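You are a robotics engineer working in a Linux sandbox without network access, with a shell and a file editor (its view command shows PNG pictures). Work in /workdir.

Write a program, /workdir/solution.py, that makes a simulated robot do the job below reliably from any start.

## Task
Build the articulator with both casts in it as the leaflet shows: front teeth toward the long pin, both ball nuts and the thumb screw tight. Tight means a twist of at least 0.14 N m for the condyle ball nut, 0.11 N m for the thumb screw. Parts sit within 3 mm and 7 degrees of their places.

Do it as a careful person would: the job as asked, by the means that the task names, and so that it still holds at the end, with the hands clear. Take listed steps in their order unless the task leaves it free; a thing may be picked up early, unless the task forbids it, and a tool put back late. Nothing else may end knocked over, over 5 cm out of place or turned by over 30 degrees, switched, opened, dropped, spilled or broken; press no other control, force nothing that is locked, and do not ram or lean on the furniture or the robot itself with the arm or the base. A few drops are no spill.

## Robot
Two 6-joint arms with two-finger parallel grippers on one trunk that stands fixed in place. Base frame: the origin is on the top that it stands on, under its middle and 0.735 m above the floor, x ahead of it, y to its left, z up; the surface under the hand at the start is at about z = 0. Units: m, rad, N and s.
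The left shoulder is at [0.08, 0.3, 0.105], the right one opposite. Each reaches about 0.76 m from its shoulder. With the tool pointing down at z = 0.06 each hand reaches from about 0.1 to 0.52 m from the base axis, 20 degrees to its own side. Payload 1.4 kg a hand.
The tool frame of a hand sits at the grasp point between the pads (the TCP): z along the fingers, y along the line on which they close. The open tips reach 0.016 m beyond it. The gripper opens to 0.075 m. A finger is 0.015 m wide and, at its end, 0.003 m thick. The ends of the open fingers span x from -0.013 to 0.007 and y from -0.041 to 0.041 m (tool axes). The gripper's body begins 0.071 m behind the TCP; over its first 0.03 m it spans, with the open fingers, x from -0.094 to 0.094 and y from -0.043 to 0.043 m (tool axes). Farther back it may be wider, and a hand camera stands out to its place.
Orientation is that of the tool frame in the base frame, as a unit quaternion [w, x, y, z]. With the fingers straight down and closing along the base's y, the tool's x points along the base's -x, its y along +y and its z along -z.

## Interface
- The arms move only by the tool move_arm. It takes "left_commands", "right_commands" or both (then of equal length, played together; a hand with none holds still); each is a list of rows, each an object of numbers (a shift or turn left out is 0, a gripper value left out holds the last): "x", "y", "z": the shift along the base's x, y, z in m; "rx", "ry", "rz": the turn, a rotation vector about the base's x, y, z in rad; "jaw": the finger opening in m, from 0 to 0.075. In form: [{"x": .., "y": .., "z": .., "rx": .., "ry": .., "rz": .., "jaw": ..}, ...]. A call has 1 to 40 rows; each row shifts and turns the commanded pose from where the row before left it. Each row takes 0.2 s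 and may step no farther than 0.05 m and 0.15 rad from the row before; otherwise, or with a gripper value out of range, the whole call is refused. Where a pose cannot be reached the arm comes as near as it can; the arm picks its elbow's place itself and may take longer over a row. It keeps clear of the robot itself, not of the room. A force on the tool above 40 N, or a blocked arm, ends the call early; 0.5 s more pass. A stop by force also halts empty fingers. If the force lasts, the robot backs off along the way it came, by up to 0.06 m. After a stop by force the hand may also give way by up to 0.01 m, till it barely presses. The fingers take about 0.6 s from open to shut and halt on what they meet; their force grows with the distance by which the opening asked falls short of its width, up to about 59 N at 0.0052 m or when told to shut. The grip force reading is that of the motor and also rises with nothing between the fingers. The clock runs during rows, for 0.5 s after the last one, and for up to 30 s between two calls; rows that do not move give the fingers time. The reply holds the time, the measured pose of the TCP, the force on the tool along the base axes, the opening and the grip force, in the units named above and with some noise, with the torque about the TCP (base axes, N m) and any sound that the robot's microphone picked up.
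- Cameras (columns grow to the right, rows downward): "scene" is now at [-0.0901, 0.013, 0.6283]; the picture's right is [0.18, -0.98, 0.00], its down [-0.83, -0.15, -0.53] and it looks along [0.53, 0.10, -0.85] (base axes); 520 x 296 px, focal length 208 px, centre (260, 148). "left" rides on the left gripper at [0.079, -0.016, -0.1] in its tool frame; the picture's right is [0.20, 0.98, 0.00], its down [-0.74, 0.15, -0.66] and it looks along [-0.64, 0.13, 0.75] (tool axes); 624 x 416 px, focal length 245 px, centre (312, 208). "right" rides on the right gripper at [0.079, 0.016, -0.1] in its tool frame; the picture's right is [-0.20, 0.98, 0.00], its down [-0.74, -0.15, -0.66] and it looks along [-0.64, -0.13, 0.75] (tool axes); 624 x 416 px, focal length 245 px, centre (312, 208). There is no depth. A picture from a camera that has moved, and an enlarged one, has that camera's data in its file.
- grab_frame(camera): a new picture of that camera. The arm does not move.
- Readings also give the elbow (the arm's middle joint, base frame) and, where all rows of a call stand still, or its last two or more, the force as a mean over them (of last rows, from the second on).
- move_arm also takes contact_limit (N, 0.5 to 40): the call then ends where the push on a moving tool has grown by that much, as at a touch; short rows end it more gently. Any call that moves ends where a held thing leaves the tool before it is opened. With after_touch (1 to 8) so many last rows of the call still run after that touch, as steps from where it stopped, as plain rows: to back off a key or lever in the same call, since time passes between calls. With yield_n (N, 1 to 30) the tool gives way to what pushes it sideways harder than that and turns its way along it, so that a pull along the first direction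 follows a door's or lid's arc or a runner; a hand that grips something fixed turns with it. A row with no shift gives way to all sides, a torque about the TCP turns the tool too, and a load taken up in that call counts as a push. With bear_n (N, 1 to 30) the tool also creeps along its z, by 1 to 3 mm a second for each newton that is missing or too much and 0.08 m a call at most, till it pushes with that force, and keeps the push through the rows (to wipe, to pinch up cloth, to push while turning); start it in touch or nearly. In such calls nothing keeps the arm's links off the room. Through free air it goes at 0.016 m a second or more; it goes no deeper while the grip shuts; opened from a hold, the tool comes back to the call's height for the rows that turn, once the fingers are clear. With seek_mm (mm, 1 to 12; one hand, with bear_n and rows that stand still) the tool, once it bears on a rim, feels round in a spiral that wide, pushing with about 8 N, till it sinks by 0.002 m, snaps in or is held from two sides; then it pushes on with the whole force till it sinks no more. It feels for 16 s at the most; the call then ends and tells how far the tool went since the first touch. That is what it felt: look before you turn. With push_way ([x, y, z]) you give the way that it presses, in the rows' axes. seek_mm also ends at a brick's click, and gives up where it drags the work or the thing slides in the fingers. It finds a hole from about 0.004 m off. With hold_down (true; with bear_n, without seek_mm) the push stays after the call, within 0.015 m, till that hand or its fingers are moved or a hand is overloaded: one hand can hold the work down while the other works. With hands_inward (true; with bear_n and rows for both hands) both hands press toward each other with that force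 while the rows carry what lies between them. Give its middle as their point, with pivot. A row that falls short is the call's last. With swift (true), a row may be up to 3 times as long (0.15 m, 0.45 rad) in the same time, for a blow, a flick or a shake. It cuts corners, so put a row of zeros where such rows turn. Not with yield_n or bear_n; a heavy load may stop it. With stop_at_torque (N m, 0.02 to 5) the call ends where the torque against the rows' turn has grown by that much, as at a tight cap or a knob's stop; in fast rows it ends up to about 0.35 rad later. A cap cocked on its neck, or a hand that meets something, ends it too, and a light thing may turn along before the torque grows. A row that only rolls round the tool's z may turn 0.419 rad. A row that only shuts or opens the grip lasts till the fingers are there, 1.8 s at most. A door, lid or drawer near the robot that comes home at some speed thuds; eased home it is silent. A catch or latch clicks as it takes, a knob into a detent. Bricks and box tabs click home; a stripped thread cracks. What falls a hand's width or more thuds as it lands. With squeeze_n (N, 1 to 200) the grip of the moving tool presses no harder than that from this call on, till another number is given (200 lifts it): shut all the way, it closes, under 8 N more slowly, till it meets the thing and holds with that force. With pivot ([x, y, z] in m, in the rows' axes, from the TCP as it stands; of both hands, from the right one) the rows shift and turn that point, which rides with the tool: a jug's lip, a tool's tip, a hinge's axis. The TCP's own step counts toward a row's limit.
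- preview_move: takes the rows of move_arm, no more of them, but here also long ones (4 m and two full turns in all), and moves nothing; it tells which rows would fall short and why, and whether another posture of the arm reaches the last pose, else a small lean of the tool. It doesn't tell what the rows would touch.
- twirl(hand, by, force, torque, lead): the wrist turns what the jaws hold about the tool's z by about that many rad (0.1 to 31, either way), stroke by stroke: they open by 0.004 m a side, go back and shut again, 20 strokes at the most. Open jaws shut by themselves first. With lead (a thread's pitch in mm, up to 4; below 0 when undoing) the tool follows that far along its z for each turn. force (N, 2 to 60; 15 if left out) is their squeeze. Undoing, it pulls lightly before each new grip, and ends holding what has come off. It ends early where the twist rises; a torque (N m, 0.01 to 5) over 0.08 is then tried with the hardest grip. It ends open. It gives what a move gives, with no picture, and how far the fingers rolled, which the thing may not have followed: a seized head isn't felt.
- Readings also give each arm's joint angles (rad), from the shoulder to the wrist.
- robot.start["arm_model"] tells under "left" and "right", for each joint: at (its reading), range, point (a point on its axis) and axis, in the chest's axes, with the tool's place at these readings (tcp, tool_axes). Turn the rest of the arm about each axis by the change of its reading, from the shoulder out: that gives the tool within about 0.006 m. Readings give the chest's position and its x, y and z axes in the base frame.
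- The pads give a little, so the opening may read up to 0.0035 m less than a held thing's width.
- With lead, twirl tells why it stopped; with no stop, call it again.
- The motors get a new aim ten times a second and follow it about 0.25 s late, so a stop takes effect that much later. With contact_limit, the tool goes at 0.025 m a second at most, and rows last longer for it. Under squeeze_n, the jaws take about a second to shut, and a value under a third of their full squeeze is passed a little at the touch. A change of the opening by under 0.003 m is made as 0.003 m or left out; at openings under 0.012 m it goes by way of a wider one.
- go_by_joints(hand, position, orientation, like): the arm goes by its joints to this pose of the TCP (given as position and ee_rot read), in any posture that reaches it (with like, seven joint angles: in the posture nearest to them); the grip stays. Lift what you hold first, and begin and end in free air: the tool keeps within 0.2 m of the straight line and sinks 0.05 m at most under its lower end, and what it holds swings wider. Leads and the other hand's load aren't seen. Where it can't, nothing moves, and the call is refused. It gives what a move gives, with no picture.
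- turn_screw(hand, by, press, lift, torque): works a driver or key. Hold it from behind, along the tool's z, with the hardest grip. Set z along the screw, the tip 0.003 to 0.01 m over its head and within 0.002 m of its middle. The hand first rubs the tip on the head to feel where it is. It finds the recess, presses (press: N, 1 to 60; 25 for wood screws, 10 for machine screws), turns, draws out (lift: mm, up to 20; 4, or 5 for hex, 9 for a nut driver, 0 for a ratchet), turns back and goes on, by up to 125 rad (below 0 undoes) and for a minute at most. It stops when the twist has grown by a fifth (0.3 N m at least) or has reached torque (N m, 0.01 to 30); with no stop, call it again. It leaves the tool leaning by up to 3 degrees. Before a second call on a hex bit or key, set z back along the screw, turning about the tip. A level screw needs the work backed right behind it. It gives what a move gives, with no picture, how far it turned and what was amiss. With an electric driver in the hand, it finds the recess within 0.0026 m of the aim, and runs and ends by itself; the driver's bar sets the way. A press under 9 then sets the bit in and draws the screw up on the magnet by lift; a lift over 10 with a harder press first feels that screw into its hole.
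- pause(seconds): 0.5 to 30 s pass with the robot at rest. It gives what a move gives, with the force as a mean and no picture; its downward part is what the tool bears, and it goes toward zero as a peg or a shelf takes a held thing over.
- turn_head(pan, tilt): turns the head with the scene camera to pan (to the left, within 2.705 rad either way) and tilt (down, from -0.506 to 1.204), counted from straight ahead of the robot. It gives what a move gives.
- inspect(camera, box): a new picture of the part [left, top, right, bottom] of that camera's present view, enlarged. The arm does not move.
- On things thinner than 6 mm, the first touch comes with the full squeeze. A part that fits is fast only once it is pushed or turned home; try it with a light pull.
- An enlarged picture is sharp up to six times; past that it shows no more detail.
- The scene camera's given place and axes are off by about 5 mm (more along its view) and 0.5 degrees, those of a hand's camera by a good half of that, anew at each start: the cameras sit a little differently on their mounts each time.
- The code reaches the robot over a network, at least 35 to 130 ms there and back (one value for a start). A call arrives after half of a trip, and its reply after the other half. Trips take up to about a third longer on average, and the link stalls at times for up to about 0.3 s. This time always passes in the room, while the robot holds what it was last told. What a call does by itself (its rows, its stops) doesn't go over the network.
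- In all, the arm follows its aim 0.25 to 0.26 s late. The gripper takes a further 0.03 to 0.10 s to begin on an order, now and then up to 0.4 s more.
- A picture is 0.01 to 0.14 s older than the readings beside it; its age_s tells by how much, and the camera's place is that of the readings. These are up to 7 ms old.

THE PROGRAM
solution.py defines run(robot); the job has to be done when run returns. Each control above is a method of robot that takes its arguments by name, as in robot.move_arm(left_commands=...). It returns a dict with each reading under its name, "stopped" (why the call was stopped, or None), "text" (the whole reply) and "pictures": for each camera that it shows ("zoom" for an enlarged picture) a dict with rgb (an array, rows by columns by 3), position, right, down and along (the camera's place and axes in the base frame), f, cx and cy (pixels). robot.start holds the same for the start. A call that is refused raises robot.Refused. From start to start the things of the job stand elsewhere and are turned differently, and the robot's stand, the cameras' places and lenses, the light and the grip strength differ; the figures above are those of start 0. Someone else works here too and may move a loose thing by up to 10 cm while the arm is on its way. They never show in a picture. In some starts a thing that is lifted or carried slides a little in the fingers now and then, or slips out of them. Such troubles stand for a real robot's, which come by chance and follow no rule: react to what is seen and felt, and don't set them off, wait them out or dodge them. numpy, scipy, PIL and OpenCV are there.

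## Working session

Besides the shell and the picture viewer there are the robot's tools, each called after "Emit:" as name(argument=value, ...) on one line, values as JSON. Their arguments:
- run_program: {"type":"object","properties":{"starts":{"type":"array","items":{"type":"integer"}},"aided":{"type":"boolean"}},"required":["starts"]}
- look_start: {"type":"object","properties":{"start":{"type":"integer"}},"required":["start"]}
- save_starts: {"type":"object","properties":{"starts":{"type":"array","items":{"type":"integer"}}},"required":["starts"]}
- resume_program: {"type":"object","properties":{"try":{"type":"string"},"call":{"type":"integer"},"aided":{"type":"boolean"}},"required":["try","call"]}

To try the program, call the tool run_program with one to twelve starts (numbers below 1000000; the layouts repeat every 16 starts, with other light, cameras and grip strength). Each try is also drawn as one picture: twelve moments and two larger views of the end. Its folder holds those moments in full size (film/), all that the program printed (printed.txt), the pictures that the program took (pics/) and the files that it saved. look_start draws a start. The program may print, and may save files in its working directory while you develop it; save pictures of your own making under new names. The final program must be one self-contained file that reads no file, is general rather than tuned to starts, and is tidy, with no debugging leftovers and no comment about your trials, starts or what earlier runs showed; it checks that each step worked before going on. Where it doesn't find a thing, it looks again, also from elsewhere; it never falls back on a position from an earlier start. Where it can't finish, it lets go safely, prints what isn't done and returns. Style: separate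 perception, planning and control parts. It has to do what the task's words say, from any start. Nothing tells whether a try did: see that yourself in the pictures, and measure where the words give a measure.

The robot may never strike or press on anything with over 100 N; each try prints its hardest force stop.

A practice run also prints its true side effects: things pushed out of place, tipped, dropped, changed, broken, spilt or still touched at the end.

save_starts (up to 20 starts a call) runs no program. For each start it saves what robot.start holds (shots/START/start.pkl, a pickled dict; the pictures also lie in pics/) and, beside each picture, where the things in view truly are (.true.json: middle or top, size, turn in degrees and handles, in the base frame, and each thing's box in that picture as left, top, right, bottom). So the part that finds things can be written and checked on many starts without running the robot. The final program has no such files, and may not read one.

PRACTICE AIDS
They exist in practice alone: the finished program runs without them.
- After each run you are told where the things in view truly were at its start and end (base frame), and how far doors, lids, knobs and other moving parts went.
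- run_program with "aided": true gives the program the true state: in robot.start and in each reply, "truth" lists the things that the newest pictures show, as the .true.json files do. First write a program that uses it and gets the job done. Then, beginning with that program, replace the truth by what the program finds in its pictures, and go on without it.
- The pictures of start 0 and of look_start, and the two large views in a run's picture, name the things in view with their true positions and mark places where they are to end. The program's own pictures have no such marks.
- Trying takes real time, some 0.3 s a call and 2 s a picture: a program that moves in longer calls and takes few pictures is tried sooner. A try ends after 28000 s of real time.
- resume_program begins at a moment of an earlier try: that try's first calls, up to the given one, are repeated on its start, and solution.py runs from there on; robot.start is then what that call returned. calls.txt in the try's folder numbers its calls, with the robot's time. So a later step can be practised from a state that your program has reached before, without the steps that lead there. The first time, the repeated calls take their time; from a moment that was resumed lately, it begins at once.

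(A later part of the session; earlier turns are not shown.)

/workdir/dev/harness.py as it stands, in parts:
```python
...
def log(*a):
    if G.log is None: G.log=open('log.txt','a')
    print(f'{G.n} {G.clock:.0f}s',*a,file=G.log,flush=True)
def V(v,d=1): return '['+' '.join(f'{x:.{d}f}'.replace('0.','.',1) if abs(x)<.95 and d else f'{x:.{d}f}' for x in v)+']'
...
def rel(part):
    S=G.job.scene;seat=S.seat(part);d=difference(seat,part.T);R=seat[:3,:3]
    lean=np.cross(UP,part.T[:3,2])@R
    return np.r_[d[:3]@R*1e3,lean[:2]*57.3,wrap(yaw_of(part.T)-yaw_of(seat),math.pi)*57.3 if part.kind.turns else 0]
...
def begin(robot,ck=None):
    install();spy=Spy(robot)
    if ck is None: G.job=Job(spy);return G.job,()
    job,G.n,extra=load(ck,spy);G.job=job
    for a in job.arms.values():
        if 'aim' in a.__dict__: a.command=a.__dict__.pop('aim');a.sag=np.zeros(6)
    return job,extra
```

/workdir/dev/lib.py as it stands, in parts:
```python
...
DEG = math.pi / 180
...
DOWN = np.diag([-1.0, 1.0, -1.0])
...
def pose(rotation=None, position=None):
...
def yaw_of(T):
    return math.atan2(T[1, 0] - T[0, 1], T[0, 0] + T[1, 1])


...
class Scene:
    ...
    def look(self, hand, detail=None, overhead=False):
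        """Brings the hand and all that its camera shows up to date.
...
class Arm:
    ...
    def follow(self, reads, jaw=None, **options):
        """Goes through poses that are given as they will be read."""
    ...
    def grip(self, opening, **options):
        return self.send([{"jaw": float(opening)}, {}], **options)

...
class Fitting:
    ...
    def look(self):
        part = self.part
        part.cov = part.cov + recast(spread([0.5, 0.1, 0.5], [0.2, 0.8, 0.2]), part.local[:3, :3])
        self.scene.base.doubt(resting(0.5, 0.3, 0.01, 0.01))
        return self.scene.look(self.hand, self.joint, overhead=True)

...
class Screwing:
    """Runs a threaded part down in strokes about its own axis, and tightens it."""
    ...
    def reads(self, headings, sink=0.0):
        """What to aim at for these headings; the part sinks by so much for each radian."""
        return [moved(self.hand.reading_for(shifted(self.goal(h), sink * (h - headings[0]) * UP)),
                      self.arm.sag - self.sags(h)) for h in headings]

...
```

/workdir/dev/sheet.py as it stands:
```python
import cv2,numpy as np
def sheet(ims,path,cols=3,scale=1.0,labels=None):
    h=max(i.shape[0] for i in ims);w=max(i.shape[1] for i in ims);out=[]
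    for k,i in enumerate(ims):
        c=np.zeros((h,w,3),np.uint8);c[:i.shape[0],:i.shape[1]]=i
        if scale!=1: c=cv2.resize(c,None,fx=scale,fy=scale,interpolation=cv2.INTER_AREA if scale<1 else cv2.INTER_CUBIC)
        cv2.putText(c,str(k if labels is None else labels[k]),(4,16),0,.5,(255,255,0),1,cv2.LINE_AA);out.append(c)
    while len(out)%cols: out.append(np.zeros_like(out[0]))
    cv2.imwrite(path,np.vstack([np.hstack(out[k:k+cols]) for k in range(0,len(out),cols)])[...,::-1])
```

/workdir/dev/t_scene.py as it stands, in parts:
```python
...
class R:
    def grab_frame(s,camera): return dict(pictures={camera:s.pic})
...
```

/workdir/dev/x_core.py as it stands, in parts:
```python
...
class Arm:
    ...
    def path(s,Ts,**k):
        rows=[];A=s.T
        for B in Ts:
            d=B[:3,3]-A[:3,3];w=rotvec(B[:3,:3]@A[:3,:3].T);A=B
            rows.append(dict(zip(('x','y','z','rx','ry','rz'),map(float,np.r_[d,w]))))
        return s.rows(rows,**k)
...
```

```bash
cd /workdir/dev; cat src/h_plan.py src/i_arm.py src/i_fit.py src/i_screw.py src/j_job.py
```

```text
# =============================================================================================
# Planning
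# =============================================================================================

def gap(a, A, b, B, enough):
    """The distance between two shapes at these poses; beyond `enough` it is not worked out."""
    least = enough
    for one, other, T in ((a, b, inverse(B) @ A), (b, a, inverse(A) @ B)):
        if norm(apply(T, one.middle) - other.middle) > one.radius + other.radius + enough:
            break
        points = apply(T, one.cloud)
        near = points[((points > other.low - enough) & (points < other.high + enough)).all(1)]
        if len(near):
            least = min(least, other.distance(near))
    return least


def lowest(shape, T):
    return float((shape.cloud @ T[2, :3]).min() + T[2, 3])


def highest(shape, T):
    return float((shape.cloud @ T[2, :3]).max() + T[2, 3])


def holding(grip, heading, tilt):
    """The pose of the tool, in a part's frame, for a grip."""
    R = tool_axes(heading, tilt)
    height = grip.z - (FINGERTIP @ R[2]).min()
    reach = (grip.z + grip.depth - height) / R[2, 2]
    return pose(R, np.r_[[grip.x, 0] - reach * R[:2, 2], height])


class Grasp:
    """How a hand takes a part (`hold`), and how the part is then turned at its seat (`turn`)."""

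    def __init__(self, hand, grip, hold, turn):
        self.hand, self.grip, self.hold, self.turn = hand, grip, hold, turn
        self.opening = min(WIDEST, grip.width + 14 * MM)


class Planner:
    """Chooses grasps and ways that the arms can reach and that keep clear of everything."""

    MARGIN = 0.07
    ENOUGH = 25 * MM
    ARRIVAL = 14 * MM
    TILTS = np.arange(0, 56, 5) * DEG

    def __init__(self, scene):
        self.scene = scene

    def obstacles(self, hand, *spared):
        """(shape, pose, extra distance) of all that the arm must not touch."""
        other = self.scene.other(hand)
        things = [t for t in self.scene.things() if t not in spared and t is not hand.load]
        return ([(t.shape, t.T, 0.0) for t in things] + [(LEAFLET, self.scene.leaflet.T, 5 * MM)]
                + [(b.shape, b.T, 10 * MM) for b in other.fingers + [other.wrist] + other.links])

    def room(self, hand, T, width, obstacles, load=None):
        """The least distance from the obstacles with the tool at T; bulky pieces count as nearer."""
        pieces = [(shape, T @ pose(None, [0, side * width / 2, 0]), 0.0)
                  for side, shape in FINGERS.items()]
        pieces.append((hand.wrist.shape, T, 5 * MM))
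        pieces += [(shape, frame, 8 * MM) for shape, frame in
                   zip(LINKS[1:], hand.chain.frames(hand.chain.joints(T))[1:])]
        least = min(self.ENOUGH, lowest(hand.wrist.shape, T) - BOARD_TOP - 5 * MM)
        if load is not None:
            pieces.append((load.shape, T @ load.local, 0.0))
        for a, A, extra in pieces:
            for b, B, more in obstacles:
                least = min(least, gap(a, A, b, B, least + extra + more) - extra - more)
        return least

    # ---- grasps

    def strain(self, hand, error, poses):
        """A cost for coming near the ends of the joints' ranges."""
        margin = min(hand.chain.margin(moved(T, -error)) for T in poses)
        if margin < self.MARGIN:
            return math.inf
        q = hand.chain.joints(poses[0])
        return 12 * max(0.0, 0.22 - margin) + 0.25 * q[5] ** 2 + 0.4 * q[4] ** 2

    def crowding(self, hand, poses, width, obstacles):
        """A cost for coming near other things."""
        room = min(self.room(hand, T, width, obstacles) for T in poses)
        return math.inf if room < 1.5 * MM else 3 * max(0.0, 1 - room / (10 * MM)) ** 2

    def options(self, hand, part):
        """(strain, grasp, poses at the pick, poses at the seat) of the grasps within reach."""
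        kind, seat = part.kind, self.scene.seat(part)
        errors = [hand.error_near(T[:3, 3]) for T in (part.T, seat)]
        rise = kind.travel + self.ARRIVAL
        for grip, tilt in itertools.product(kind.grips, self.TILTS):
            turns = np.arange(kind.turns) * math.pi if kind.turns else grip.headings
            picks = []
            for heading in grip.headings:
                T = part.T @ holding(grip, heading, tilt)
                poses = [T, shifted(T, kind.lift * UP)]
                picks.append((self.strain(hand, errors[0], poses), heading, poses))
            for pick_cost, heading, pick in sorted(picks, key=lambda p: p[0])[:9]:
                if pick_cost == math.inf:
                    break
                hold = holding(grip, heading, tilt)
                for turn in turns:
                    T = seat @ pose(rot_z(turn)) @ hold
                    place = [T, shifted(T, rise * UP)]
                    cost = pick_cost + self.strain(hand, errors[1], place) + grip.cost(tilt)
                    if cost < math.inf:
                        yield cost, Grasp(hand, grip, hold, turn), pick, place

    def grasp(self, part):
        """The best grasp with which one of the hands can bring the part to its seat."""
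        options = [o for hand in self.scene.hands for o in self.options(hand, part)]
        things = [(t.shape, t.T, 0.0) for t in self.scene.things() + [self.scene.leaflet]
                  if t is not part]
        known = {}

        def crowding(grasp, poses, width):
            key = (grasp.hand.side, poses[0].round(5).tobytes())
            if key not in known:
                known[key] = self.crowding(grasp.hand, poses, width, things)
            return known[key]

        best = (math.inf, None)
        for cost, grasp, pick, place in sorted(options, key=lambda o: o[0]):
            if cost >= best[0]:
                break
            cost += crowding(grasp, pick, grasp.opening)
            if cost < best[0]:
                cost += crowding(grasp, place, grasp.grip.width + RELEASE)
            best = min(best, (cost, grasp), key=lambda b: b[0])
        return best[1]

    def sweep(self, part, nearest):
        """(hand, tilt, first heading, last heading) for the longest strokes on a threaded part."""
        grip, centre = part.kind.grips[0], pose(None, part.position)
        things = [(t.shape, t.T, 0.0) for t in self.scene.things() + [self.scene.leaflet]
                  if t is not part]
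        drop = (self.scene.seat(part)[2, 3] - part.position[2]) * UP
        best = (0.0, None)
        for hand, tilt in itertools.product(self.scene.hands, self.TILTS[:9]):
            error, out = hand.error_near(part.position), part.position - hand.chain.foot
            run = []
            for heading in math.atan2(out[1], out[0]) + np.arange(90, -91, -7.5) * DEG:
                T = centre @ holding(grip, heading, tilt)
                cost = self.strain(hand, error, [T, shifted(T, 3 * MM * UP)])
                free = cost < 2.2 and self.crowding(hand, [shifted(T, drop)], WIDEST / 2, things) < 2.2
                run = run[-17:] + [heading] if free else []
                worth = min(len(run) - 1, 16) * (1 - 0.7 * tilt) * (1.0 if hand is nearest else 0.7)
                if worth > best[0]:
                    best = (worth, (hand, tilt, run[0], run[-1]))
        return best[1]

    # ---- ways

    def raised(self, hand, T, height, back=0.0):
        """A pose above T and nearer the shoulder, tilted as far as the arm needs to reach it."""
        out = unit((T[:3, 3] - hand.chain.foot) * [1, 1, 0])
        T = shifted(T, max(0.0, height - T[2, 3]) * UP - back * out)
        poses = [turned(T, np.cross(out, UP) * a, T[:3, 3]) for a in np.arange(0, 41, 2) * DEG]
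        return max(poses, key=lambda P: min(hand.chain.margin(P), 1.5 * self.MARGIN))

    def lookout(self, hand, point):
        """A pose from which the hand's camera has a wide view round a point of the board."""
        out = (point - hand.chain.foot) * [1, 1, 0]
        place = hand.chain.foot * [1, 1, 0] + unit(out) * np.clip(norm(out) - 0.1, 0.16, 0.4)
        return self.raised(hand, pose(tool_axes(math.atan2(out[1], out[0]), 0), place), 0.18)

    @staticmethod
    def by_joints(chain, poses):
        """Closely spaced poses on the way that joins these with even motions of the joints."""
        out = []
        for A, B in zip(poses, poses[1:]):
            a, b, change = chain.joints(A), chain.joints(B), difference(A, B)
            count = math.ceil(max(norm(change[:3]) / (12 * MM), np.abs(b - a).max() / 0.06, 1))
            out += [chain.forward(a + (b - a) * k / count) for k in range(1, count + 1)]
        return out

    def route(self, hand, start, goal, width):
        """Poses, as they are read, from the start to the goal through free air."""
        obstacles = self.obstacles(hand)
        errors = [hand.deviation.predict(T)[0] for T in (start, goal)]

        def room(T, share):
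            T = moved(T, errors[0] + share * (errors[1] - errors[0]))
            ends = [(FINGERS[1], T)] + ([(hand.load.shape, T @ hand.load.local)] if hand.load else [])
            return min(self.room(hand, T, width, obstacles, hand.load),
                       0.5 * (min(lowest(*end) for end in ends) - BOARD_TOP))

        ends = [(start, room(start, 0)), (goal, room(goal, 1))]
        level, best = max(start[2, 3], goal[2, 3]), (math.inf, None)
        for rise, back in ((None, 0), (0, 0), (25, 0), (50, 20), (80, 50), (120, 90)):
            via = [] if rise is None else [self.raised(hand, T, level + rise * MM, back * MM)
                                           for T in (start, goal)]
            if any(hand.chain.margin(T) < 0.03 for T in via):
                continue
            way, lack = self.by_joints(hand.chain, [start] + via + [goal]), 0.0
            for k in range(0, len(way) - 1, 2):
                need = min([20 * MM] + [free + 0.25 * norm((way[k] - T)[:3, 3]) for T, free in ends])
                lack = max(lack, need - room(way[k], k / len(way)))
                if lack >= best[0]:
                    break
            best = min(best, (lack, way), key=lambda b: b[0])
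            if lack < 3 * MM:
                break
        if best[0] > 14 * MM:
            raise Unfinished(f"the {hand.side} arm has no free way")
        return best[1]


# =============================================================================================
# Control
# =============================================================================================

def near(change, across, along, angle):
    """Whether a difference of poses is within so many mm level and upright, and degrees."""
    return (norm(change[:2]) <= across * MM and abs(change[2]) <= along * MM
            and norm(change[3:]) <= angle * DEG)


class Arm:
    """Moves one hand.

    The soft joints leave the tool off its command by `sag`, which is learnt on the way, and by
    what their friction holds back.  `aim` is the pose that would be read without that friction.
    """

    AXES = ("x", "y", "z", "rx", "ry", "rz")
    STRIDE, TURN = 35 * MM, 0.145
    SHAKE = np.array([2, 2, 2, 4, 4, 4]) * 1e-3
    FADING = (6, -5, 4, -3, 2, -1, 0, 0, 0)

    def __init__(self, robot, hand, planner):
        self.robot, self.hand, self.planner = robot, hand, planner
        self.command, self.sag = hand.read, np.zeros(6)
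        self.reply = None

    @property
    def aim(self):
        return moved(self.command, self.sag)

    def take(self, reply):
        self.reply = reply
        for hand in self.planner.scene.hands:
            hand.update(reply)

    def send(self, rows, **options):
        """Plays rows; tells whether all of them were carried out."""
        for first in range(0, len(rows), 40):
            options[self.hand.side + "_commands"] = rows[first:first + 40]
            self.take(self.robot.move_arm(**options))
            if self.reply["stopped"] or "out of reach" in self.reply["text"]:
                self.command = moved(self.hand.read, -self.sag)
                return False
        return True

    def follow(self, reads, jaw=None, **options):
        """Goes through poses that are given as they will be read."""
        rows = []
        for T in reads:
            goal = moved(T, -self.sag)
            change = difference(self.command, goal)
            count = math.ceil(max(norm(change[:3]) / self.STRIDE, norm(change[3:]) / self.TURN, 1))
            rows += [dict(zip(self.AXES, (change / count).tolist())) for _ in range(count)]
            self.command = goal
        if jaw is not None:
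            rows[0]["jaw"] = float(jaw)
        return self.send(rows, **options)

    def learn_sag(self, scatter):
        """Takes a miss in free air as sag, as far as it exceeds the scatter of such moves."""
        miss = difference(self.aim, self.hand.read)
        self.sag = self.sag + miss * (1 - 0.6 / (1 + (norm(miss[:3]) / (2 * scatter)) ** 2))

    def line(self, read, stride=8 * MM):
        change = difference(self.aim, read)
        count = math.ceil(max(norm(change[:3]) / stride, norm(change[3:]) / 0.06, 1))
        return [between(self.aim, read, k / count) for k in range(1, count + 1)]

    def shaking(self, read):
        """A fading tremble of all the joints, which frees them from their friction."""
        chain = self.hand.chain
        q = chain.joints(read)
        J = chain.jacobian(q)[:3]
        swing = min((self.SHAKE * s for s in itertools.product((1, -1), repeat=6)),
                    key=lambda s: norm(J @ s))
        return [chain.forward(q + size * swing) for size in self.FADING]

    def grip(self, opening, **options):
        return self.send([{"jaw": float(opening)}, {}], **options)

    def move(self, T, stride=8 * MM):
        """Goes straight to a true pose."""
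        read = self.hand.reading_for(T)
        return self.follow(self.line(read, stride) + [read])

    def settle(self, T, across, along, angle, tries=3):
        """Goes straight to a true pose in free air, and comes to rest within these bounds of it."""
        for _ in range(tries):
            read = self.hand.reading_for(T)
            if not self.follow(self.line(read) + self.shaking(read)):
                return False
            self.learn_sag(0.8 * MM)
            if near(difference(self.hand.T, T), across, along, angle):
                return True
        return False

    def travel(self, read, jaw=None):
        """Goes round what is in the way, to a pose given as it will be read."""
        hand = self.hand
        for _ in range(3):
            way = self.planner.route(hand, hand.read, read, max(hand.width, jaw or 0.0))
            if self.follow(way[:2] + way[3:-3:2] + way[2:][-3:] + [read], jaw):
                self.learn_sag(3 * MM)
                return
        raise Unfinished(f"the {hand.side} arm doesn't get to where it is needed")


class Fitting:
    """Brings the part that an arm holds down onto its seat."""

    HOVER = 3 * MM

    def __init__(self, scene, arm, part, grasp):
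        self.scene, self.arm, self.hand = scene, arm, arm.hand
        self.part, self.grasp, self.travel = part, grasp, part.kind.travel

    def goal(self, height):
        """The hand's true pose with the part so high above its seat."""
        seat = self.scene.seat(self.part) @ pose(rot_z(self.grasp.turn))
        return shifted(seat, height * UP) @ inverse(self.part.local)

    def height(self):
        return self.part.position[2] - self.scene.seat(self.part)[2, 3]

    def joint(self):
        cloud = self.part.shape.cloud
        low = apply(self.part.T, cloud[cloud[:, 2] < 40 * MM])
        return np.r_[low, low - 20 * MM * UP]

    def look(self):
        part = self.part
        part.cov = part.cov + recast(spread([0.5, 0.1, 0.5], [0.2, 0.8, 0.2]), part.local[:3, :3])
        self.scene.base.doubt(resting(0.5, 0.3, 0.01, 0.01))
        return self.scene.look(self.hand, self.joint, overhead=True)

    def arrive(self):
        self.arm.travel(self.hand.reading_for(self.goal(self.travel + Planner.ARRIVAL)))
        self.look()

    def align(self):
        height = self.travel + self.HOVER
        for k in range(4):
            self.arm.settle(self.goal(height), 0.6, 1.6, 0.6)
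            self.look()
            if near(difference(self.hand.T, self.goal(height)), 0.7 + 0.1 * k, 2.2, 0.9):
                break

    def enter(self):
        arm, hand = self.arm, self.hand
        for _ in range(4):
            self.align()
            arm.move(shifted(hand.T, (self.travel - 5 * MM - self.height()) * UP), 3 * MM)
            if self.height() > self.travel - 2.5 * MM:
                arm.follow(arm.shaking(arm.aim))
            self.look()
            if self.height() < self.travel - 2 * MM:
                return
            arm.move(shifted(hand.T, 4 * MM * UP))
        raise Unfinished(f"the {self.part.name} doesn't go on")

    def lower(self):
        arm, hand = self.arm, self.hand
        while (before := self.height()) > 16 * MM:
            read = hand.reading_for(self.goal(max(6 * MM, before - 30 * MM)))
            arm.follow(arm.line(read, 5 * MM) + arm.shaking(read))
            self.look()
            if self.height() > before - 3 * MM:
                raise Unfinished(f"the {self.part.name} jams")
        read = hand.reading_for(shifted(hand.T, -(self.height() + 2 * MM) * UP))
        arm.follow(arm.line(read, 3 * MM) + arm.shaking(read))
        self.look()

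    def release(self):
        scene, arm, hand, part = self.scene, self.arm, self.hand, self.part
        arm.follow([between(arm.aim, hand.read, 0.7)])
        arm.grip(min(WIDEST, self.grasp.grip.width + RELEASE))
        scene.put_down(hand, part)
        top = highest(part.shape, part.T) + (20 * MM if part.kind is PILLAR else 0)
        arm.move(shifted(hand.T, (top + 10 * MM - lowest(FINGERS[1], hand.T)) * UP))
        scene.look(hand, part.cloud, overhead=True)
        part.fitted = True


class Screwing:
    """Runs a threaded part down in strokes about its own axis, and tightens it."""

    PITCH = 1.0 * MM

    def __init__(self, scene, arm, part, tilt, first, last):
        self.scene, self.arm, self.hand, self.part = scene, arm, arm.hand, part
        self.grip, self.tilt = part.kind.grips[0], tilt
        self.headings = np.linspace(first, last, 1 + math.ceil((first - last) / 0.135))
        self.opening = self.grip.width + 11 * MM
        self.sags, self.level = None, self.height()

    def height(self):
        return self.part.position[2] - self.scene.seat(self.part)[2, 3]

    def goal(self, heading):
        centre = np.r_[self.part.position[:2], self.scene.seat(self.part)[2, 3] + self.level]
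        return pose(None, centre) @ holding(self.grip, heading, self.tilt)

    def look(self):
        self.part.doubt(resting(0.2, 0.1, 1.0, 0.3))
        self.scene.base.doubt(resting(0.7, 0.4, 0.01, 0.01))
        fit = self.scene.look(self.hand, self.part.cloud, overhead=True)
        self.level = self.height()
        return fit

    def rehearse(self):
        """With open fingers, learns how the hand lies and sags along the stroke."""
        arm, hand = self.arm, self.hand
        stops, sags = [len(self.headings) - 1, len(self.headings) // 2, 0], []
        for start, stop in zip(stops[:1] + stops, stops):
            way = self.headings[stop:start + 1][::-1]
            arm.follow([hand.reading_for(self.goal(h)) for h in way])
            self.look()
            arm.settle(self.goal(way[-1]), 0.8, 1.2, 0.7)
            sags.append(arm.sag)
        fitted = np.polyfit(self.headings[stops], np.array(sags), 2)
        self.sags = lambda heading: np.polyval(fitted, heading)

    def reads(self, headings, sink=0.0):
        """What to aim at for these headings; the part sinks by so much for each radian."""
        return [moved(self.hand.reading_for(shifted(self.goal(h), sink * (h - headings[0]) * UP)),
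                      self.arm.sag - self.sags(h)) for h in headings]

    def stroke(self, squeeze, **options):
        arm = self.arm
        arm.grip(0.0, squeeze_n=squeeze)
        done = arm.follow(self.reads(self.headings, self.PITCH / (2 * math.pi))[1:], **options)
        return done

    def back(self):
        arm, hand = self.arm, self.hand
        arm.send([{"jaw": self.opening}])
        now = yaw_of(hand.T @ pose(DOWN))
        way = [h for h in self.headings[::-1] if wrap(h - now) > 0.03] or self.headings[:1]
        self.level = max(0.0, self.level - wrap(self.headings[0] - now) * self.PITCH / (2 * math.pi))
        arm.follow(self.reads(way))


# =============================================================================================
# The job
# =============================================================================================

class Job:
    PARK = {"left": (1.15, 0.1, 1.55, 1.2, 0, 0), "right": (-0.5, 0.1, 1.55, 1.2, 0, 0)}

    def __init__(self, robot):
        self.robot = robot
        hands = [Hand(side, robot.start) for side in ("left", "right")]
        self.scene = Scene(robot, hands)
        self.planner = Planner(self.scene)
        self.arms = {hand: Arm(robot, hand, self.planner) for hand in hands}

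    def park(self, hand):
        goal = hand.chain.forward(self.PARK[hand.side])
        if not near(difference(hand.read, goal), 20, 20, 8):
            self.arms[hand].travel(goal)

    def look_at(self, hand, point):
        self.arms[hand].travel(self.planner.lookout(hand, point), WIDEST)
        return self.scene.look(hand)

    def survey(self):
        scene = self.scene
        for hand, arm in self.arms.items():
            scene.calibrate(hand, self.robot.start["pictures"][hand.side])
            way = [hand.read, self.planner.raised(hand, hand.read, 0.19, 20 * MM),
                   hand.chain.forward(self.PARK[hand.side])]
            arm.follow(self.planner.by_joints(hand.chain, way)[::-2][::-1])
        self.robot.turn_head(pan=0.2, tilt=1.0)
        view = scene.overview(grid(np.eye(4), *scene.WORK_AREA, 0.2))
        if not scene.find_board(view):
            raise Unfinished("the base was not found")
        scene.find_kit(view)
        left, right = scene.hands
        for hand, places in ((right, (-0.12, -0.28)), (left, (0.05, 0.2, 0.33))):
            for y in places:
                fit = self.look_at(hand, apply(scene.board.T, [-0.02, y, 0]))
                if fit.trusted and len(scene.things()) < len(scene.parts) + 2:
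                    scene.find_kit(fit.views[0])
            if hand is right:
                self.park(hand)

    def pick(self, part):
        scene = self.scene
        grasp = self.planner.grasp(part)
        hand, arm = grasp.hand, self.arms[grasp.hand]
        self.park(scene.other(hand))

        def goal():
            return upright(part.T) @ grasp.hold

        height = highest(part.shape, part.T) + 22 * MM - lowest(FINGERS[1], goal())
        above = self.planner.raised(hand, hand.reading_for(goal()), goal()[2, 3] + height)
        arm.travel(above, grasp.opening)
        scene.look(hand, part.cloud)
        arm.move(shifted(goal(), (height - 15 * MM) * UP))
        for lift in (4, 0, 0):
            arm.settle(shifted(goal(), lift * MM * UP), 1.0, 0.8 + lift, 0.7)
            scene.look(hand, part.cloud)
            if near(difference(hand.T, goal()), 1.2, 1.0, 1.0):
                break
        arm.grip(0.0, squeeze_n=part.kind.squeeze)
        scene.take_up(hand, part, grasp.grip)
        arm.move(shifted(hand.T, part.kind.lift * UP))
        scene.look(hand, part.cloud)
        return grasp

    def place(self, part, grasp):
        fitting = Fitting(self.scene, self.arms[grasp.hand], part, grasp)
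        fitting.arrive()
        fitting.enter()
        fitting.lower()
        fitting.release()


def run(robot):
    job = Job(robot)
    job.survey()
```

```bash
cd /workdir/dev; cat harness.py build.py ed.py; ls ../start0/pics ../pics | head -30
```

```text
"""dev only: logs, overlays and checkpoints round the real program"""
import pickle,os,time,io,sys,types,traceback,functools
import lib
from lib import *
from fitlib import overlay
from sheet import sheet
np.set_printoptions(precision=1,suppress=True,linewidth=200)
U=np.array([1e3]*3+[57.3]*3)
class G: n=0;log=None;job=None;looks=0;clock=0;truth=None;keep=False
def log(*a):
    if G.log is None: G.log=open('log.txt','a')
    print(f'{G.n} {G.clock:.0f}s',*a,file=G.log,flush=True)
def V(v,d=1): return '['+' '.join(f'{x:.{d}f}'.replace('0.','.',1) if abs(x)<.95 and d else f'{x:.{d}f}' for x in v)+']'
KNOWN=('clock','left_','right_','chest','head pan','left joints allow','right joints allow')
class Spy:
    def __init__(s,robot): s._r=robot;s.start=robot.start;s.Refused=robot.Refused
    def __getattr__(s,name):
        f=getattr(s._r,name)
        def call(**k):
            r=f(**k);G.n+=1;G.clock=r.get('clock',G.clock);G.truth=r.get('truth',G.truth);G.last=r
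            if name not in('grab_frame','inspect'):
                side=k.get('hand') or('right' if 'right_commands' in k and 'left_commands' not in k else 'left')
                extra=[l for l in r['text'].splitlines() if not l.startswith(KNOWN)]
                o={a:(len(b) if a.endswith('commands') else b) for a,b in k.items()}
                lag=''
                if G.job:
                    arm=next(a for h,a in G.job.arms.items() if h.side==side);lag=difference(arm.aim,tool_pose(r,side))*U
                log('  ',name.replace('move_arm','m'),*[f'{a[0] if a.endswith("commands") else a[:7]}={b}' for a,b in o.items()],V(lag) if G.job else '','F',V(r.get(side+'_mean force',r[side+'_ft_force']),0),'T',r[side+'_ft_torque'][2],'w',round(r[side+'_grip_width']*1e3,1),round(r[side+'_grip_force']),r['stopped'] or '',' | '.join(extra).replace('hand out of reach, approached as far as the arm can','OUT')[:140])
            return r
        return call
def consts():
    d={}
    for k,v in vars(lib).items():
        if isinstance(v,Kind):
            d[k]=v;d[k+'.shape']=v.shape
            for i,g in enumerate(v.grips): d[f'{k}.g{i}']=g
        elif isinstance(v,Shape): d[k]=v
    for i,s in enumerate(LINKS): d[f'L{i}']=s
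    for i,s in FINGERS.items(): d[f'F{i}']=s
    for y in(-16,16): d[f'W{y}']=WR[y]
    return d
WR={y:wrist_shape(y) for y in(-16,16)}
def dump(obj,path):
    ids={id(v):k for k,v in consts().items()}
    for h in G.job.scene.hands: ids[id(h.wrist.shape)]='W-16' if h.side=='left' else 'W16'
    class P(pickle.Pickler):
        def persistent_id(s,o): return 'robot' if o is G.job.robot else ids.get(id(o))
        def reducer_override(s,o):
            if isinstance(o,View): return View,(dict(f=o.f,cx=o.centre[0]+.5,cy=o.centre[1]+.5,rgb=o.rgb),o.camera)
            return NotImplemented
    with open(path,'wb') as f: P(f).dump(obj)
def load(path,robot=None):
    c=consts()
    class Un(pickle.Unpickler):
        def persistent_load(s,k): return robot if k=='robot' else c[k]
    return Un(open(path,'rb')).load()
def checkpoint(tag,*extra):
    os.makedirs('ck',exist_ok=True);dump((G.job,G.n,extra),f'ck/{G.n:04d}.pkl');log('== checkpoint',tag)
def rel(part):
    S=G.job.scene;seat=S.seat(part);d=difference(seat,part.T);R=seat[:3,:3]
    lean=np.cross(UP,part.T[:3,2])@R
    return np.r_[d[:3]@R*1e3,lean[:2]*57.3,wrap(yaw_of(part.T)-yaw_of(seat),math.pi)*57.3 if part.kind.turns else 0]
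def install():
    take=Scene.take_in
    def safe(S,fit,hand):
        G.looks+=1;pred=fit.prior[0][0];os.makedirs('ov',exist_ok=True)
        ims=[overlay(v,fit.traces,1,v.camera is not S.head) for v in fit.views];sheet(ims,f'ov/{G.n:04d}.jpg',len(ims))
        anch=S.anchoring(fit,hand);i=fit.free.index(hand.load) if hand.load in fit.free else None
        take(S,fit,hand)
        low={b.name:(round(s,2),c) for b,(s,c) in fit.verdicts.items() if c>25 and s<.62};t=''
        if i is not None:
            p=hand.load;d=difference(fit.prior[i][0],p.local)*U
            t=f'load {fit.verdicts[p][0]:.2f}/{fit.verdicts[p][1]} mv {norm(d[:3]):.1f},{norm(d[3:]):.1f}'+(f' seat {V(rel(p))}' if norm(rel(p)[:2])<40 else '')
        log('  look',hand.side[0],len(fit.views),f'{anch:.2f}',V(difference(pred,hand.T)[:3]*1e3),t,low or '',*(['base',V(b)] if norm(b:=difference(S.board.T,S.base.T)[[0,1,5]]*U[[0,1,5]])>1.2 else []))
    Scene.take_in=safe
    def wrapm(name):
        f=getattr(Job,name)
        @functools.wraps(f)
        def g(J,*a,**k):
            tag=name+' '+' '.join(x.name for x in a if isinstance(x,Part))
            checkpoint(tag,*a)
            r=f(J,*a,**k)
            for x in a:
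                if isinstance(x,Part) and x.parent is J.scene.base: log('== after',tag,V(rel(x)))
                break
            return r
        setattr(Job,name,g)
    for n in('pick','place','tighten'):
        if hasattr(Job,n): wrapm(n)
    pg=Planner.grasp
    def grasp(P,part,*a,**k):
        g=pg(P,part,*a,**k)
        if g: log('  grasp',g.hand.side,f'tilt {math.acos(-g.hold[2,2])/DEG:.0f} heading {yaw_of(part.T@g.hold@pose(DOWN))/DEG:.0f} turn {g.turn/DEG:.0f} width {g.grip.width*1e3:.0f}')
        return g
    Planner.grasp=grasp
def begin(robot,ck=None):
    install();spy=Spy(robot)
    if ck is None: G.job=Job(spy);return G.job,()
    job,G.n,extra=load(ck,spy);G.job=job
    for a in job.arms.values():
        if 'aim' in a.__dict__: a.command=a.__dict__.pop('aim');a.sag=np.zeros(6)
    return job,extra
import glob,sys
src=''.join(open(f).read() for f in sorted(glob.glob('/workdir/dev/src/*.py')))
open('/workdir/dev/lib.py','w').write(src)
def sub(f,a,b,n=1):
    f='/workdir/dev/'+f if not f.startswith('/') else f
    s=open(f).read();assert a in s,(f,a);open(f,'w').write(s.replace(a,b,n))
def cut(f,a,b,new):
    """replace from the start of a up to (not including) b; b None = end"""
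    f='/workdir/dev/'+f if not f.startswith('/') else f
    s=open(f).read();i=s.index(a);j=len(s) if b is None else s.index(b,i+1);open(f,'w').write(s[:i]+new+s[j:])
../pics:
a.png
b.png
c.png

../start0/pics:
000_left.json
000_left.png
000_right.json
000_right.png
000_scene.json
000_scene.png
```

View /workdir/start0/pics/000_scene.png

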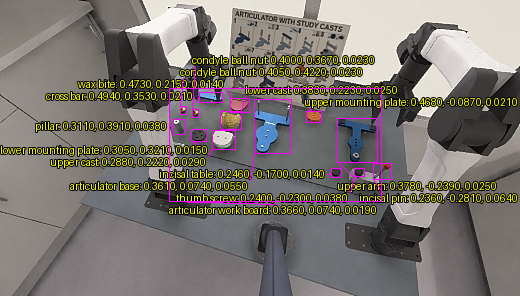

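```bash
cd /workdir; ls runs; ls runs/014_start0 runs/014_start0/ck; tail -25 runs/014_start0/log.txt | cut -c1-220; ls runs/001*/ runs/001*/pics | head -40; ls shots | head -30
```

```text
002_start1
003_start0
004_start0
005_start0
005_start5
006_start1
007_start0
007_start2
008_start10
008_start11
008_start12
008_start13
008_start14
008_start2
008_start3
008_start4
008_start6
008_start7
008_start8
008_start9
009_start0
009_start3
009_start7
010_start0
010_start7
011_start0
012_start0
013_start0
014_start0
runs/014_start0:
calls.txt
ck
film
film.png
log.txt
ov
pics
printed.txt
solution.py

runs/014_start0/ck:
0290.pkl
0297.pkl
0301.pkl
0305.pkl
0312.pkl
0316.pkl
0320.pkl
0327.pkl
0331.pkl
0335.pkl
0342.pkl
0346.pkl
0350.pkl
0357.pkl
0361.pkl
0365.pkl
0372.pkl
0376.pkl
0380.pkl
0387.pkl
0391.pkl
0398.pkl
376 547s == checkpoint stroke 17
377 549s    m squeeze=12 l=2 [1.5 .7 3.8 -.3 -.1 -.0] F [0 0 0] T 0.01 w 19.6 8  
378 553s    m stop_at=0.12 l=16 [.5 -.7 2.7 -.5 .2 .7] F [-5 3 -1] T 0.12 w 19.3 7  
379 554s    m l=1 [.5 -.7 2.8 -.4 .4 .5] F [-5 2 -2] T 0.06 w 31.1 0  
380 558s    m l=16 [-.5 -.7 2.9 -.2 -.1 -.1] F [-7 8 -5] T -0.02 w 31.1 0  
380 558s == checkpoint stroke 18
381 560s    m squeeze=12 l=2 [.4 .2 3.2 .1 -.0 .1] F [-2 2 -1] T 0.01 w 19.0 15  
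382 566s    m stop_at=0.12 l=16 [.2 1.3 2.0 -.1 .1 .6] F [0 0 0] T 0.05 w 19.3 12  
383 567s    m l=1 [.9 .7 3.0 -.3 .1 .4] F [-6 3 -3] T 0.01 w 31.1 0  
384 570s    m l=16 [.3 .8 3.0 .0 -.0 -.2] F [-6 6 -3] T -0.02 w 31.1 0  
387 570s   look l 3 0.96 [.1 .4 -.2]  
387 570s nut [-.1 -.1 .6 .4 -.3 .0]
387 570s == checkpoint stroke 19
388 573s    m squeeze=12 l=2 [.9 .4 3.2 -.3 -.1 -.0] F [1 -1 0] T -0.01 w 18.8 13  
389 578s    m stop_at=0.12 l=16 [.4 1.1 2.0 -.1 .4 .9] F [-7 4 -1] T 0.11 w 19.3 11  
390 579s    m l=1 [.1 .7 2.4 -.6 .4 .2] F [-4 2 -2] T 0.03 w 31.4 0  
391 583s    m l=16 [1.0 .7 2.7 -.4 .0 -.2] F [5 -4 1] T -0.07 w 31.4 0  
391 583s == checkpoint stroke 20
392 585s    m squeeze=12 l=2 [.4 .3 1.7 .1 -.0 .1] F [1 -1 1] T 0.02 w 18.8 10  
393 588s    m stop_at=0.12 l=16 [-3.3 -4.7 -.1 .8 -2.6 63.1] F [-1 -0 0] T -0.03 w 19.0 12 stopped in row 9 (left hand): the torque grew by the amount asked; the commanded pose is now the measured one stopped in row 9 (l
394 589s    m l=1 [-.1 -.1 .0 -.0 .0 .2] F [0 0 -0] T -0.04 w 31.1 0  
395 591s    m l=8 [.7 1.1 .5 .2 .2 .3] F [-6 6 -3] T -0.01 w 31.1 0  
398 591s   look l 3 0.96 [.1 .2 -.1]  
398 591s nut [.0 -.1 .6 .5 -.4 .0]
398 591s == checkpoint end
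0
1
10
11
12
13
14
15
2
3
4
5
6
7
8
9ls: cannot access 'runs/001*/': No such file or directory
ls: cannot access 'runs/001*/pics': No such file or directory
```

```bash
cd /workdir; cat runs/014_start0/printed.txt | head; cat > solution.py <<'EOF'
import sys; sys.path.insert(0,'/workdir/dev')
from harness import *
def run(robot):
    J,(p,(hand,tilt,a,b),sags,level)=begin(robot,'/workdir/runs/014_start0/ck/0398.pkl');S=J.scene
    arm=J.arms[hand];W=Screwing(S,arm,p,tilt,a,b);W.level=level
    fit=np.polyfit(W.headings,np.array(sags),2);W.sags=lambda h:np.polyval(fit,h)
    log('tilt',tilt/DEG,V(W.headings/DEG,0))
    arm.grip(0.0,squeeze_n=35)
    h=W.headings[0];y0=yaw_of(hand.read@pose(DOWN))
    for k in range(30):
        hs=h-np.arange(1,3)*2*DEG;h=hs[-1]
        r=W.reads(hs);ok=arm.follow(r+[r[-1]]*2)
        log('step',k,round((W.headings[0]-h)/DEG),round((y0-yaw_of(hand.read@pose(DOWN)))/DEG,1),arm.reply['left_ft_torque'])
        if k%5==4: W.look();log('nut',V(rel(p)))
        if not ok: break
    arm.grip(W.opening);W.look()
EOF
```

```text
(no output)
```

Emit:
resume_program(try="014_start0", call=398)

```text
start 0: the program ran to its end; ended at 641 s after 53 calls; force stops 0; side effects: none; picture: runs/015_start0/film.png
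truly, at the start (base frame, m): pillar middle [0.317, 0.446, 0.038], turned -96.0 degrees; pillar middle [0.311, 0.391, 0.038], turned -96.0 degrees; cross bar middle [0.494, 0.353, 0.021], turned -96.0 degrees; incisal table middle [0.246, -0.17, 0.014], turned -96.0 degrees; lower mounting plate middle [0.305, 0.321, 0.015], turned -96.0 degrees; lower cast middle [0.383, 0.223, 0.025], turned -96.0 degrees; wax bite middle [0.473, 0.215, 0.014], turned -96.0 degrees; upper cast middle [0.288, 0.222, 0.029], turned -96.0 degrees; upper mounting plate middle [0.468, -0.087, 0.021], turned -96.0 degrees; upper arm middle [0.378, -0.239, 0.025], turned -96.0 degrees; incisal pin middle [0.236, -0.281, 0.064], turned -96.0 degrees; condyle ball nut middle [0.405, 0.422, 0.023], turned -96.0 degrees; condyle ball nut middle [0.4, 0.367, 0.023], turned -96.0 degrees; thumb screw middle [0.24, -0.23, 0.038], turned -96.0 degrees; articulator base middle [0.361, 0.074, 0.055], turned -96.0 degrees; articulator work board middle [0.366, 0.074, 0.019], turned -96.0 degrees
truly, at the end (base frame, m): pillar middle [0.425, 0.012, 0.051], turned -152.0 degrees; pillar middle [0.436, 0.122, 0.052], turned -134.0 degrees; cross bar middle [0.43, 0.068, 0.086], turned 84.0 degrees; incisal table middle [0.246, -0.17, 0.014], turned -96.0 degrees; lower cast middle [0.383, 0.223, 0.025], turned -96.0 degrees; wax bite middle [0.473, 0.215, 0.014], turned -96.0 degrees; upper cast middle [0.288, 0.222, 0.029], turned -96.0 degrees; upper mounting plate middle [0.468, -0.087, 0.021], turned -96.0 degrees; upper arm middle [0.378, -0.239, 0.025], turned -96.0 degrees; incisal pin middle [0.235, -0.28, 0.064], turned -96.0 degrees; condyle ball nut middle [0.425, 0.013, 0.106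], turned -151.0 degrees; thumb screw middle [0.24, -0.23, 0.038], turned -96.0 degrees; articulator base middle [0.361, 0.074, 0.055], turned -96.0 degrees; articulator work board middle [0.366, 0.074, 0.019], turned -96.0 degrees; leaflet middle [0.635, 0.067, 0.133], turned -96.0 degrees
```

```bash
cd /workdir; cut -c1-200 runs/015_start0/log.txt | grep -v " step " | head -60; grep " step " runs/015_start0/log.txt | awk '{printf "%s/%s/%s%s%s ", $5,$6,$7,$8,$9}'
```

```text
398 0s tilt 25.0 [22 14 7 -1 -8 -16 -23 -31 -38 -46 -53 -61 -68 -76 -83 -91 -98]
399 593s    m squeeze=35 l=2 [1.5 .3 .6 -.0 .1 .4] F [-2 2 0] T -0.01 w 18.5 30  
400 594s    m l=4 [1.6 .6 -.0 .2 -.3 1.5] F [3 -4 3] T 0.16 w 18.5 30  
401 596s    m l=4 [1.8 1.1 .0 .1 -.4 1.6] F [3 -4 2] T 0.21 w 18.5 35  
402 598s    m l=4 [1.7 .8 -.1 .3 -.4 1.8] F [4 -5 3] T 0.2 w 18.5 35  
403 599s    m l=4 [1.9 .7 .1 .2 -.5 1.8] F [4 -4 2] T 0.21 w 18.5 36  
404 600s    m l=4 [2.1 .4 -.3 .1 -.5 1.8] F [-1 0 1] T 0.18 w 18.8 37  
407 600s   look l 3 0.97 [-.5 -.8 .1]  
407 600s nut [.2 -.0 .5 .4 -.5 .0]
408 602s    m l=4 [1.6 -.5 -.2 -.1 -.5 1.7] F [3 -4 2] T 0.17 w 18.8 37  
409 604s    m l=4 [2.0 -.4 -.4 .0 -.5 1.8] F [3 -4 2] T 0.22 w 18.8 37  
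410 605s    m l=4 [2.0 -.8 -.4 .2 -.4 2.1] F [3 -3 2] T 0.13 w 18.8 38  
411 607s    m l=4 [2.6 -1.1 -.6 .1 -.5 1.8] F [-1 0 0] T 0.2 w 18.8 38  
412 608s    m l=4 [2.5 -1.1 -.6 -.1 -.6 1.6] F [4 -3 2] T 0.15 w 18.8 38  
415 608s   look l 3 0.97 [-.3 -.2 -.1]  
415 608s nut [.2 -.1 .5 -.1 -.6 .0]
416 610s    m l=4 [2.0 -1.0 -.9 .0 -.5 1.6] F [1 -1 1] T 0.1 w 18.8 38  
417 611s    m l=4 [1.8 -.8 -1.0 .1 -.3 1.5] F [0 -1 1] T 0.15 w 18.8 37  
418 613s    m l=4 [1.6 -1.4 -1.1 -.1 -.4 1.4] F [3 -2 2] T 0.1 w 18.8 37  
419 614s    m l=4 [1.5 -.7 -1.0 -.3 -.2 1.1] F [3 -3 1] T 0.1 w 18.5 36  
420 615s    m l=4 [1.5 -1.2 -1.1 -.1 -.4 1.1] F [-1 -0 0] T 0.08 w 18.5 35  
423 615s   look l 3 0.98 [-.4 -.5 .2]  
423 615s nut [.2 -.2 .6 -.1 -.6 .0]
424 618s    m l=4 [1.6 -1.9 -.6 -.3 -.3 1.8] F [-1 -0 -0] T 0.2 w 18.5 35  
425 619s    m l=4 [1.9 -2.4 -.7 -.4 -.3 2.0] F [2 -2 0] T 0.25 w 18.5 35  
426 620s    m l=4 [2.0 -2.6 -1.0 -.6 -.4 2.3] F [0 -2 0] T 0.28 w 18.5 36  
427 622s    m l=4 [1.9 -2.7 -1.1 -.6 -.5 2.3] F [-3 1 -0] T 0.25 w 18.8 37  
428 623s    m l=4 [1.3 -2.6 -1.1 -.7 -.4 2.0] F [-2 0 -0] T 0.22 w 18.8 38  
431 623s   look l 3 0.97 [-.4 -.3 -.4]  
431 623s nut [.2 -.2 .4 -.3 -.5 .0]
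432 625s    m l=4 [.8 -2.6 -1.2 -.4 -.4 1.7] F [-5 2 -0] T 0.14 w 19.0 38  
433 626s    m l=4 [.5 -1.9 -.9 -.3 -.3 1.1] F [-2 0 -0] T 0.09 w 18.8 38  
434 628s    m l=4 [.5 -1.8 -1.0 -.7 -.5 1.1] F [-2 0 -0] T 0.06 w 18.8 37  
435 629s    m l=4 [.5 -1.6 -.9 -.6 -.2 .8] F [-4 1 0] T 0.09 w 18.5 36  
436 631s    m l=4 [.3 -1.4 -.6 -.5 .0 1.1] F [2 -2 2] T 0.11 w 18.5 34  
439 631s   look l 3 0.96 [.0 -.3 .0]  
439 631s nut [.2 -.2 .6 -.4 -.5 .0]
440 633s    m l=4 [.2 -1.4 -1.0 -.7 -.1 1.5] F [-4 1 0] T 0.24 w 18.5 35  
441 634s    m l=4 [.3 -1.0 -.9 -.6 .1 1.8] F [-5 2 -0] T 0.22 w 18.5 36  
442 635s    m l=4 [.0 -.4 -.8 -.5 -.0 1.6] F [-6 2 -0] T 0.17 w 18.8 37  
443 637s    m l=4 [-.0 -.0 -.6 -.4 -.1 1.7] F [-4 1 -0] T 0.16 w 18.8 37  
444 638s    m l=4 [.1 -.1 -.5 -.4 -.2 1.7] F [-5 2 0] T 0.17 w 18.8 37  
447 638s   look l 3 0.96 [-.2 .0 -.1]  
447 638s nut [.2 -.4 .5 -.4 -.4 .0]
448 640s    m l=2 [.3 .2 -.4 -.3 -.3 .5] F [-4 1 -2] T 0.05 w 30.8 0  
451 640s   look l 3 0.96 [.0 -.1 -.3]  
4/2.9/[0.09,-0.01,0.16] 8/6.8/[0.15,0.06,0.21] 12/10.6/[0.02,0.01,0.2] 16/14.4/[0.14,0.02,0.21] 20/18.3/[-0.08,-0.12,0.18] 24/22.3/[-0.04,-0.02,0.17] 28/26.2/[0.13,0.0,0.22] 32/29.9/[-0.12,0.03,0.13] 36/34.2/[-0.11,-0.03,0.2] 40/38.3/[-0.08,0.07,0.15] 44/42.2/[-0.1,0.08,0.1] 48/46.2/[-0.04,0.03,0.15] 52/50.3/[-0.01,0.03,0.1] 56/54.5/[0.05,0.01,0.1] 60/58.6/[-0.04,-0.01,0.08] 64/61.8/[0.04,0.02,0.2] 68/65.5/[-0.08,-0.16,0.25] 72/69.2/[-0.02,-0.12,0.28] 76/73.2/[-0.11,0.08,0.25] 80/77.5/[-0.07,0.01,0.22] 84/81.9/[-0.04,0.05,0.14] 88/86.5/[-0.13,0.04,0.09] 92/90.4/[-0.04,0.03,0.06] 96/94.7/[-0.08,0.01,0.09] 100/98.3/[0.03,0.09,0.11] 104/102.0/[0.0,-0.01,0.24] 108/105.6/[0.02,-0.03,0.22] 112/109.8/[0.02,0.05,0.17] 116/113.8/[0.04,0.06,0.16] 120/117.8/[0.06,-0.02,0.17] 
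```

```bash
cd /workdir; cat > solution.py <<'EOF'
import sys; sys.path.insert(0,'/workdir/dev')
from harness import *
def run(robot):
    J,(p,(hand,tilt,a,b),sags,level)=begin(robot,'/workdir/runs/014_start0/ck/0398.pkl');S=J.scene
    arm=J.arms[hand];W=Screwing(S,arm,p,tilt,a,b);W.level=level
    fit=np.polyfit(W.headings,np.array(sags),2);W.sags=lambda h:np.polyval(fit,h)
    def tr():
        t=J.robot.grab_frame(camera='left')['truth']
        return [x for x in t if 'nut' in str(x.get('name')) or 'base' in str(x.get('name'))]
    log(tr())
    arm.grip(0.0,squeeze_n=200)
    h=W.headings[0];y0=yaw_of(hand.read@pose(DOWN))
    for k in range(20):
        hs=h-np.arange(1,3)*2*DEG;h=hs[-1]
        r=W.reads(hs);ok=arm.follow(r+[r[-1]]*2)
        log('step',k,round((W.headings[0]-h)/DEG),round((y0-yaw_of(hand.read@pose(DOWN)))/DEG,1),arm.reply['left_ft_torque'][2],round(hand.width*1e3,1),round(arm.reply['left_grip_force']),[[v for k,v in x.items() if 'turn' in k] for x in tr()])
        if not ok: break
    arm.grip(W.opening);W.look();log(tr())
EOF
```

```text
(no output)
```

Emit:
resume_program(try="014_start0", call=398, aided=true)

```text
start 0: the program ran to its end; ended at 623 s after 47 calls; force stops 0; side effects: none; picture: runs/016_start0/film.png
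truly, at the start (base frame, m): pillar middle [0.317, 0.446, 0.038], turned -96.0 degrees; pillar middle [0.311, 0.391, 0.038], turned -96.0 degrees; cross bar middle [0.494, 0.353, 0.021], turned -96.0 degrees; incisal table middle [0.246, -0.17, 0.014], turned -96.0 degrees; lower mounting plate middle [0.305, 0.321, 0.015], turned -96.0 degrees; lower cast middle [0.383, 0.223, 0.025], turned -96.0 degrees; wax bite middle [0.473, 0.215, 0.014], turned -96.0 degrees; upper cast middle [0.288, 0.222, 0.029], turned -96.0 degrees; upper mounting plate middle [0.468, -0.087, 0.021], turned -96.0 degrees; upper arm middle [0.378, -0.239, 0.025], turned -96.0 degrees; incisal pin middle [0.236, -0.281, 0.064], turned -96.0 degrees; condyle ball nut middle [0.405, 0.422, 0.023], turned -96.0 degrees; condyle ball nut middle [0.4, 0.367, 0.023], turned -96.0 degrees; thumb screw middle [0.24, -0.23, 0.038], turned -96.0 degrees; articulator base middle [0.361, 0.074, 0.055], turned -96.0 degrees; articulator work board middle [0.366, 0.074, 0.019], turned -96.0 degrees
truly, at the end (base frame, m): pillar middle [0.425, 0.012, 0.051], turned -153.0 degrees; pillar middle [0.437, 0.122, 0.052], turned -134.0 degrees; cross bar middle [0.431, 0.067, 0.086], turned 84.0 degrees; incisal table middle [0.246, -0.17, 0.014], turned -96.0 degrees; lower mounting plate middle [0.305, 0.321, 0.015], turned -96.0 degrees; lower cast middle [0.383, 0.223, 0.025], turned -96.0 degrees; wax bite middle [0.473, 0.215, 0.014], turned -96.0 degrees; upper cast middle [0.288, 0.222, 0.029], turned -96.0 degrees; upper mounting plate middle [0.468, -0.087, 0.021], turned -96.0 degrees; upper arm middle [0.378, -0.239, 0.025], turned -96.0 degrees; incisal pin middle [0.235, -0.28, 0.064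], turned -96.0 degrees; condyle ball nut middle [0.425, 0.013, 0.106], turned -158.0 degrees; thumb screw middle [0.24, -0.23, 0.038], turned -96.0 degrees; articulator base middle [0.361, 0.074, 0.055], turned -96.0 degrees; articulator work board middle [0.366, 0.074, 0.019], turned -96.0 degrees; leaflet middle [0.635, 0.067, 0.133], turned -96.0 degrees
```

```bash
cd /workdir; head -1 runs/016_start0/log.txt | cut -c1-900; grep " step " runs/016_start0/log.txt | cut -d' ' -f4-; grep -v step runs/016_start0/log.txt | grep -i -E "crack|click|thud|stopp"
```

```text
399 0s [{'name': 'condyle ball nut', 'centre': [0.405, 0.422, 0.023], 'size': [0.02, 0.02, 0.03], 'yaw': -96.0, 'tilt': 0, 'foot_top_z': [0.008, 0.038]}, {'name': 'condyle ball nut', 'centre': [0.425, 0.013, 0.106], 'size': [0.02, 0.02, 0.03], 'yaw': -140.0, 'tilt': 0, 'foot_top_z': [0.091, 0.121]}, {'name': 'articulator base', 'centre': [0.361, 0.074, 0.055], 'size': [0.14, 0.175, 0.093], 'yaw': -96.0, 'tilt': 0, 'foot_top_z': [0.008, 0.101]}]
0 4 2.6 0.14 18.2 59 [[], [], []]
1 8 6.4 0.17 18.2 59 [[], [], []]
2 12 10.0 0.29 18.2 58 [[], [], []]
3 16 13.9 0.32 18.2 59 [[], [], []]
4 20 17.3 0.37 18.2 59 [[], [], []]
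5 24 21.0 0.39 18.2 59 [[], [], []]
6 28 25.1 0.34 18.5 59 [[], [], []]
7 32 29.2 0.29 18.5 58 [[], [], []]
8 36 33.2 0.25 18.5 59 [[], [], []]
9 40 37.2 0.3 18.8 59 [[], [], []]
10 44 41.2 0.29 18.8 59 [[], [], []]
11 48 45.7 0.26 18.8 58 [[], [], []]
12 52 49.5 0.2 18.8 59 [[], [], []]
13 56 53.5 0.2 18.5 59 [[], [], []]
14 60 57.9 0.22 18.5 59 [[], [], []]
15 64 61.9 0.14 18.5 59 [[], [], []]
16 68 65.9 0.17 18.2 59 [[], [], []]
17 72 69.7 0.21 18.2 59 [[], [], []]
18 76 72.7 0.37 18.2 60 [[], [], []]
19 80 76.2 0.4 18.5 59 [[], [], []]
```

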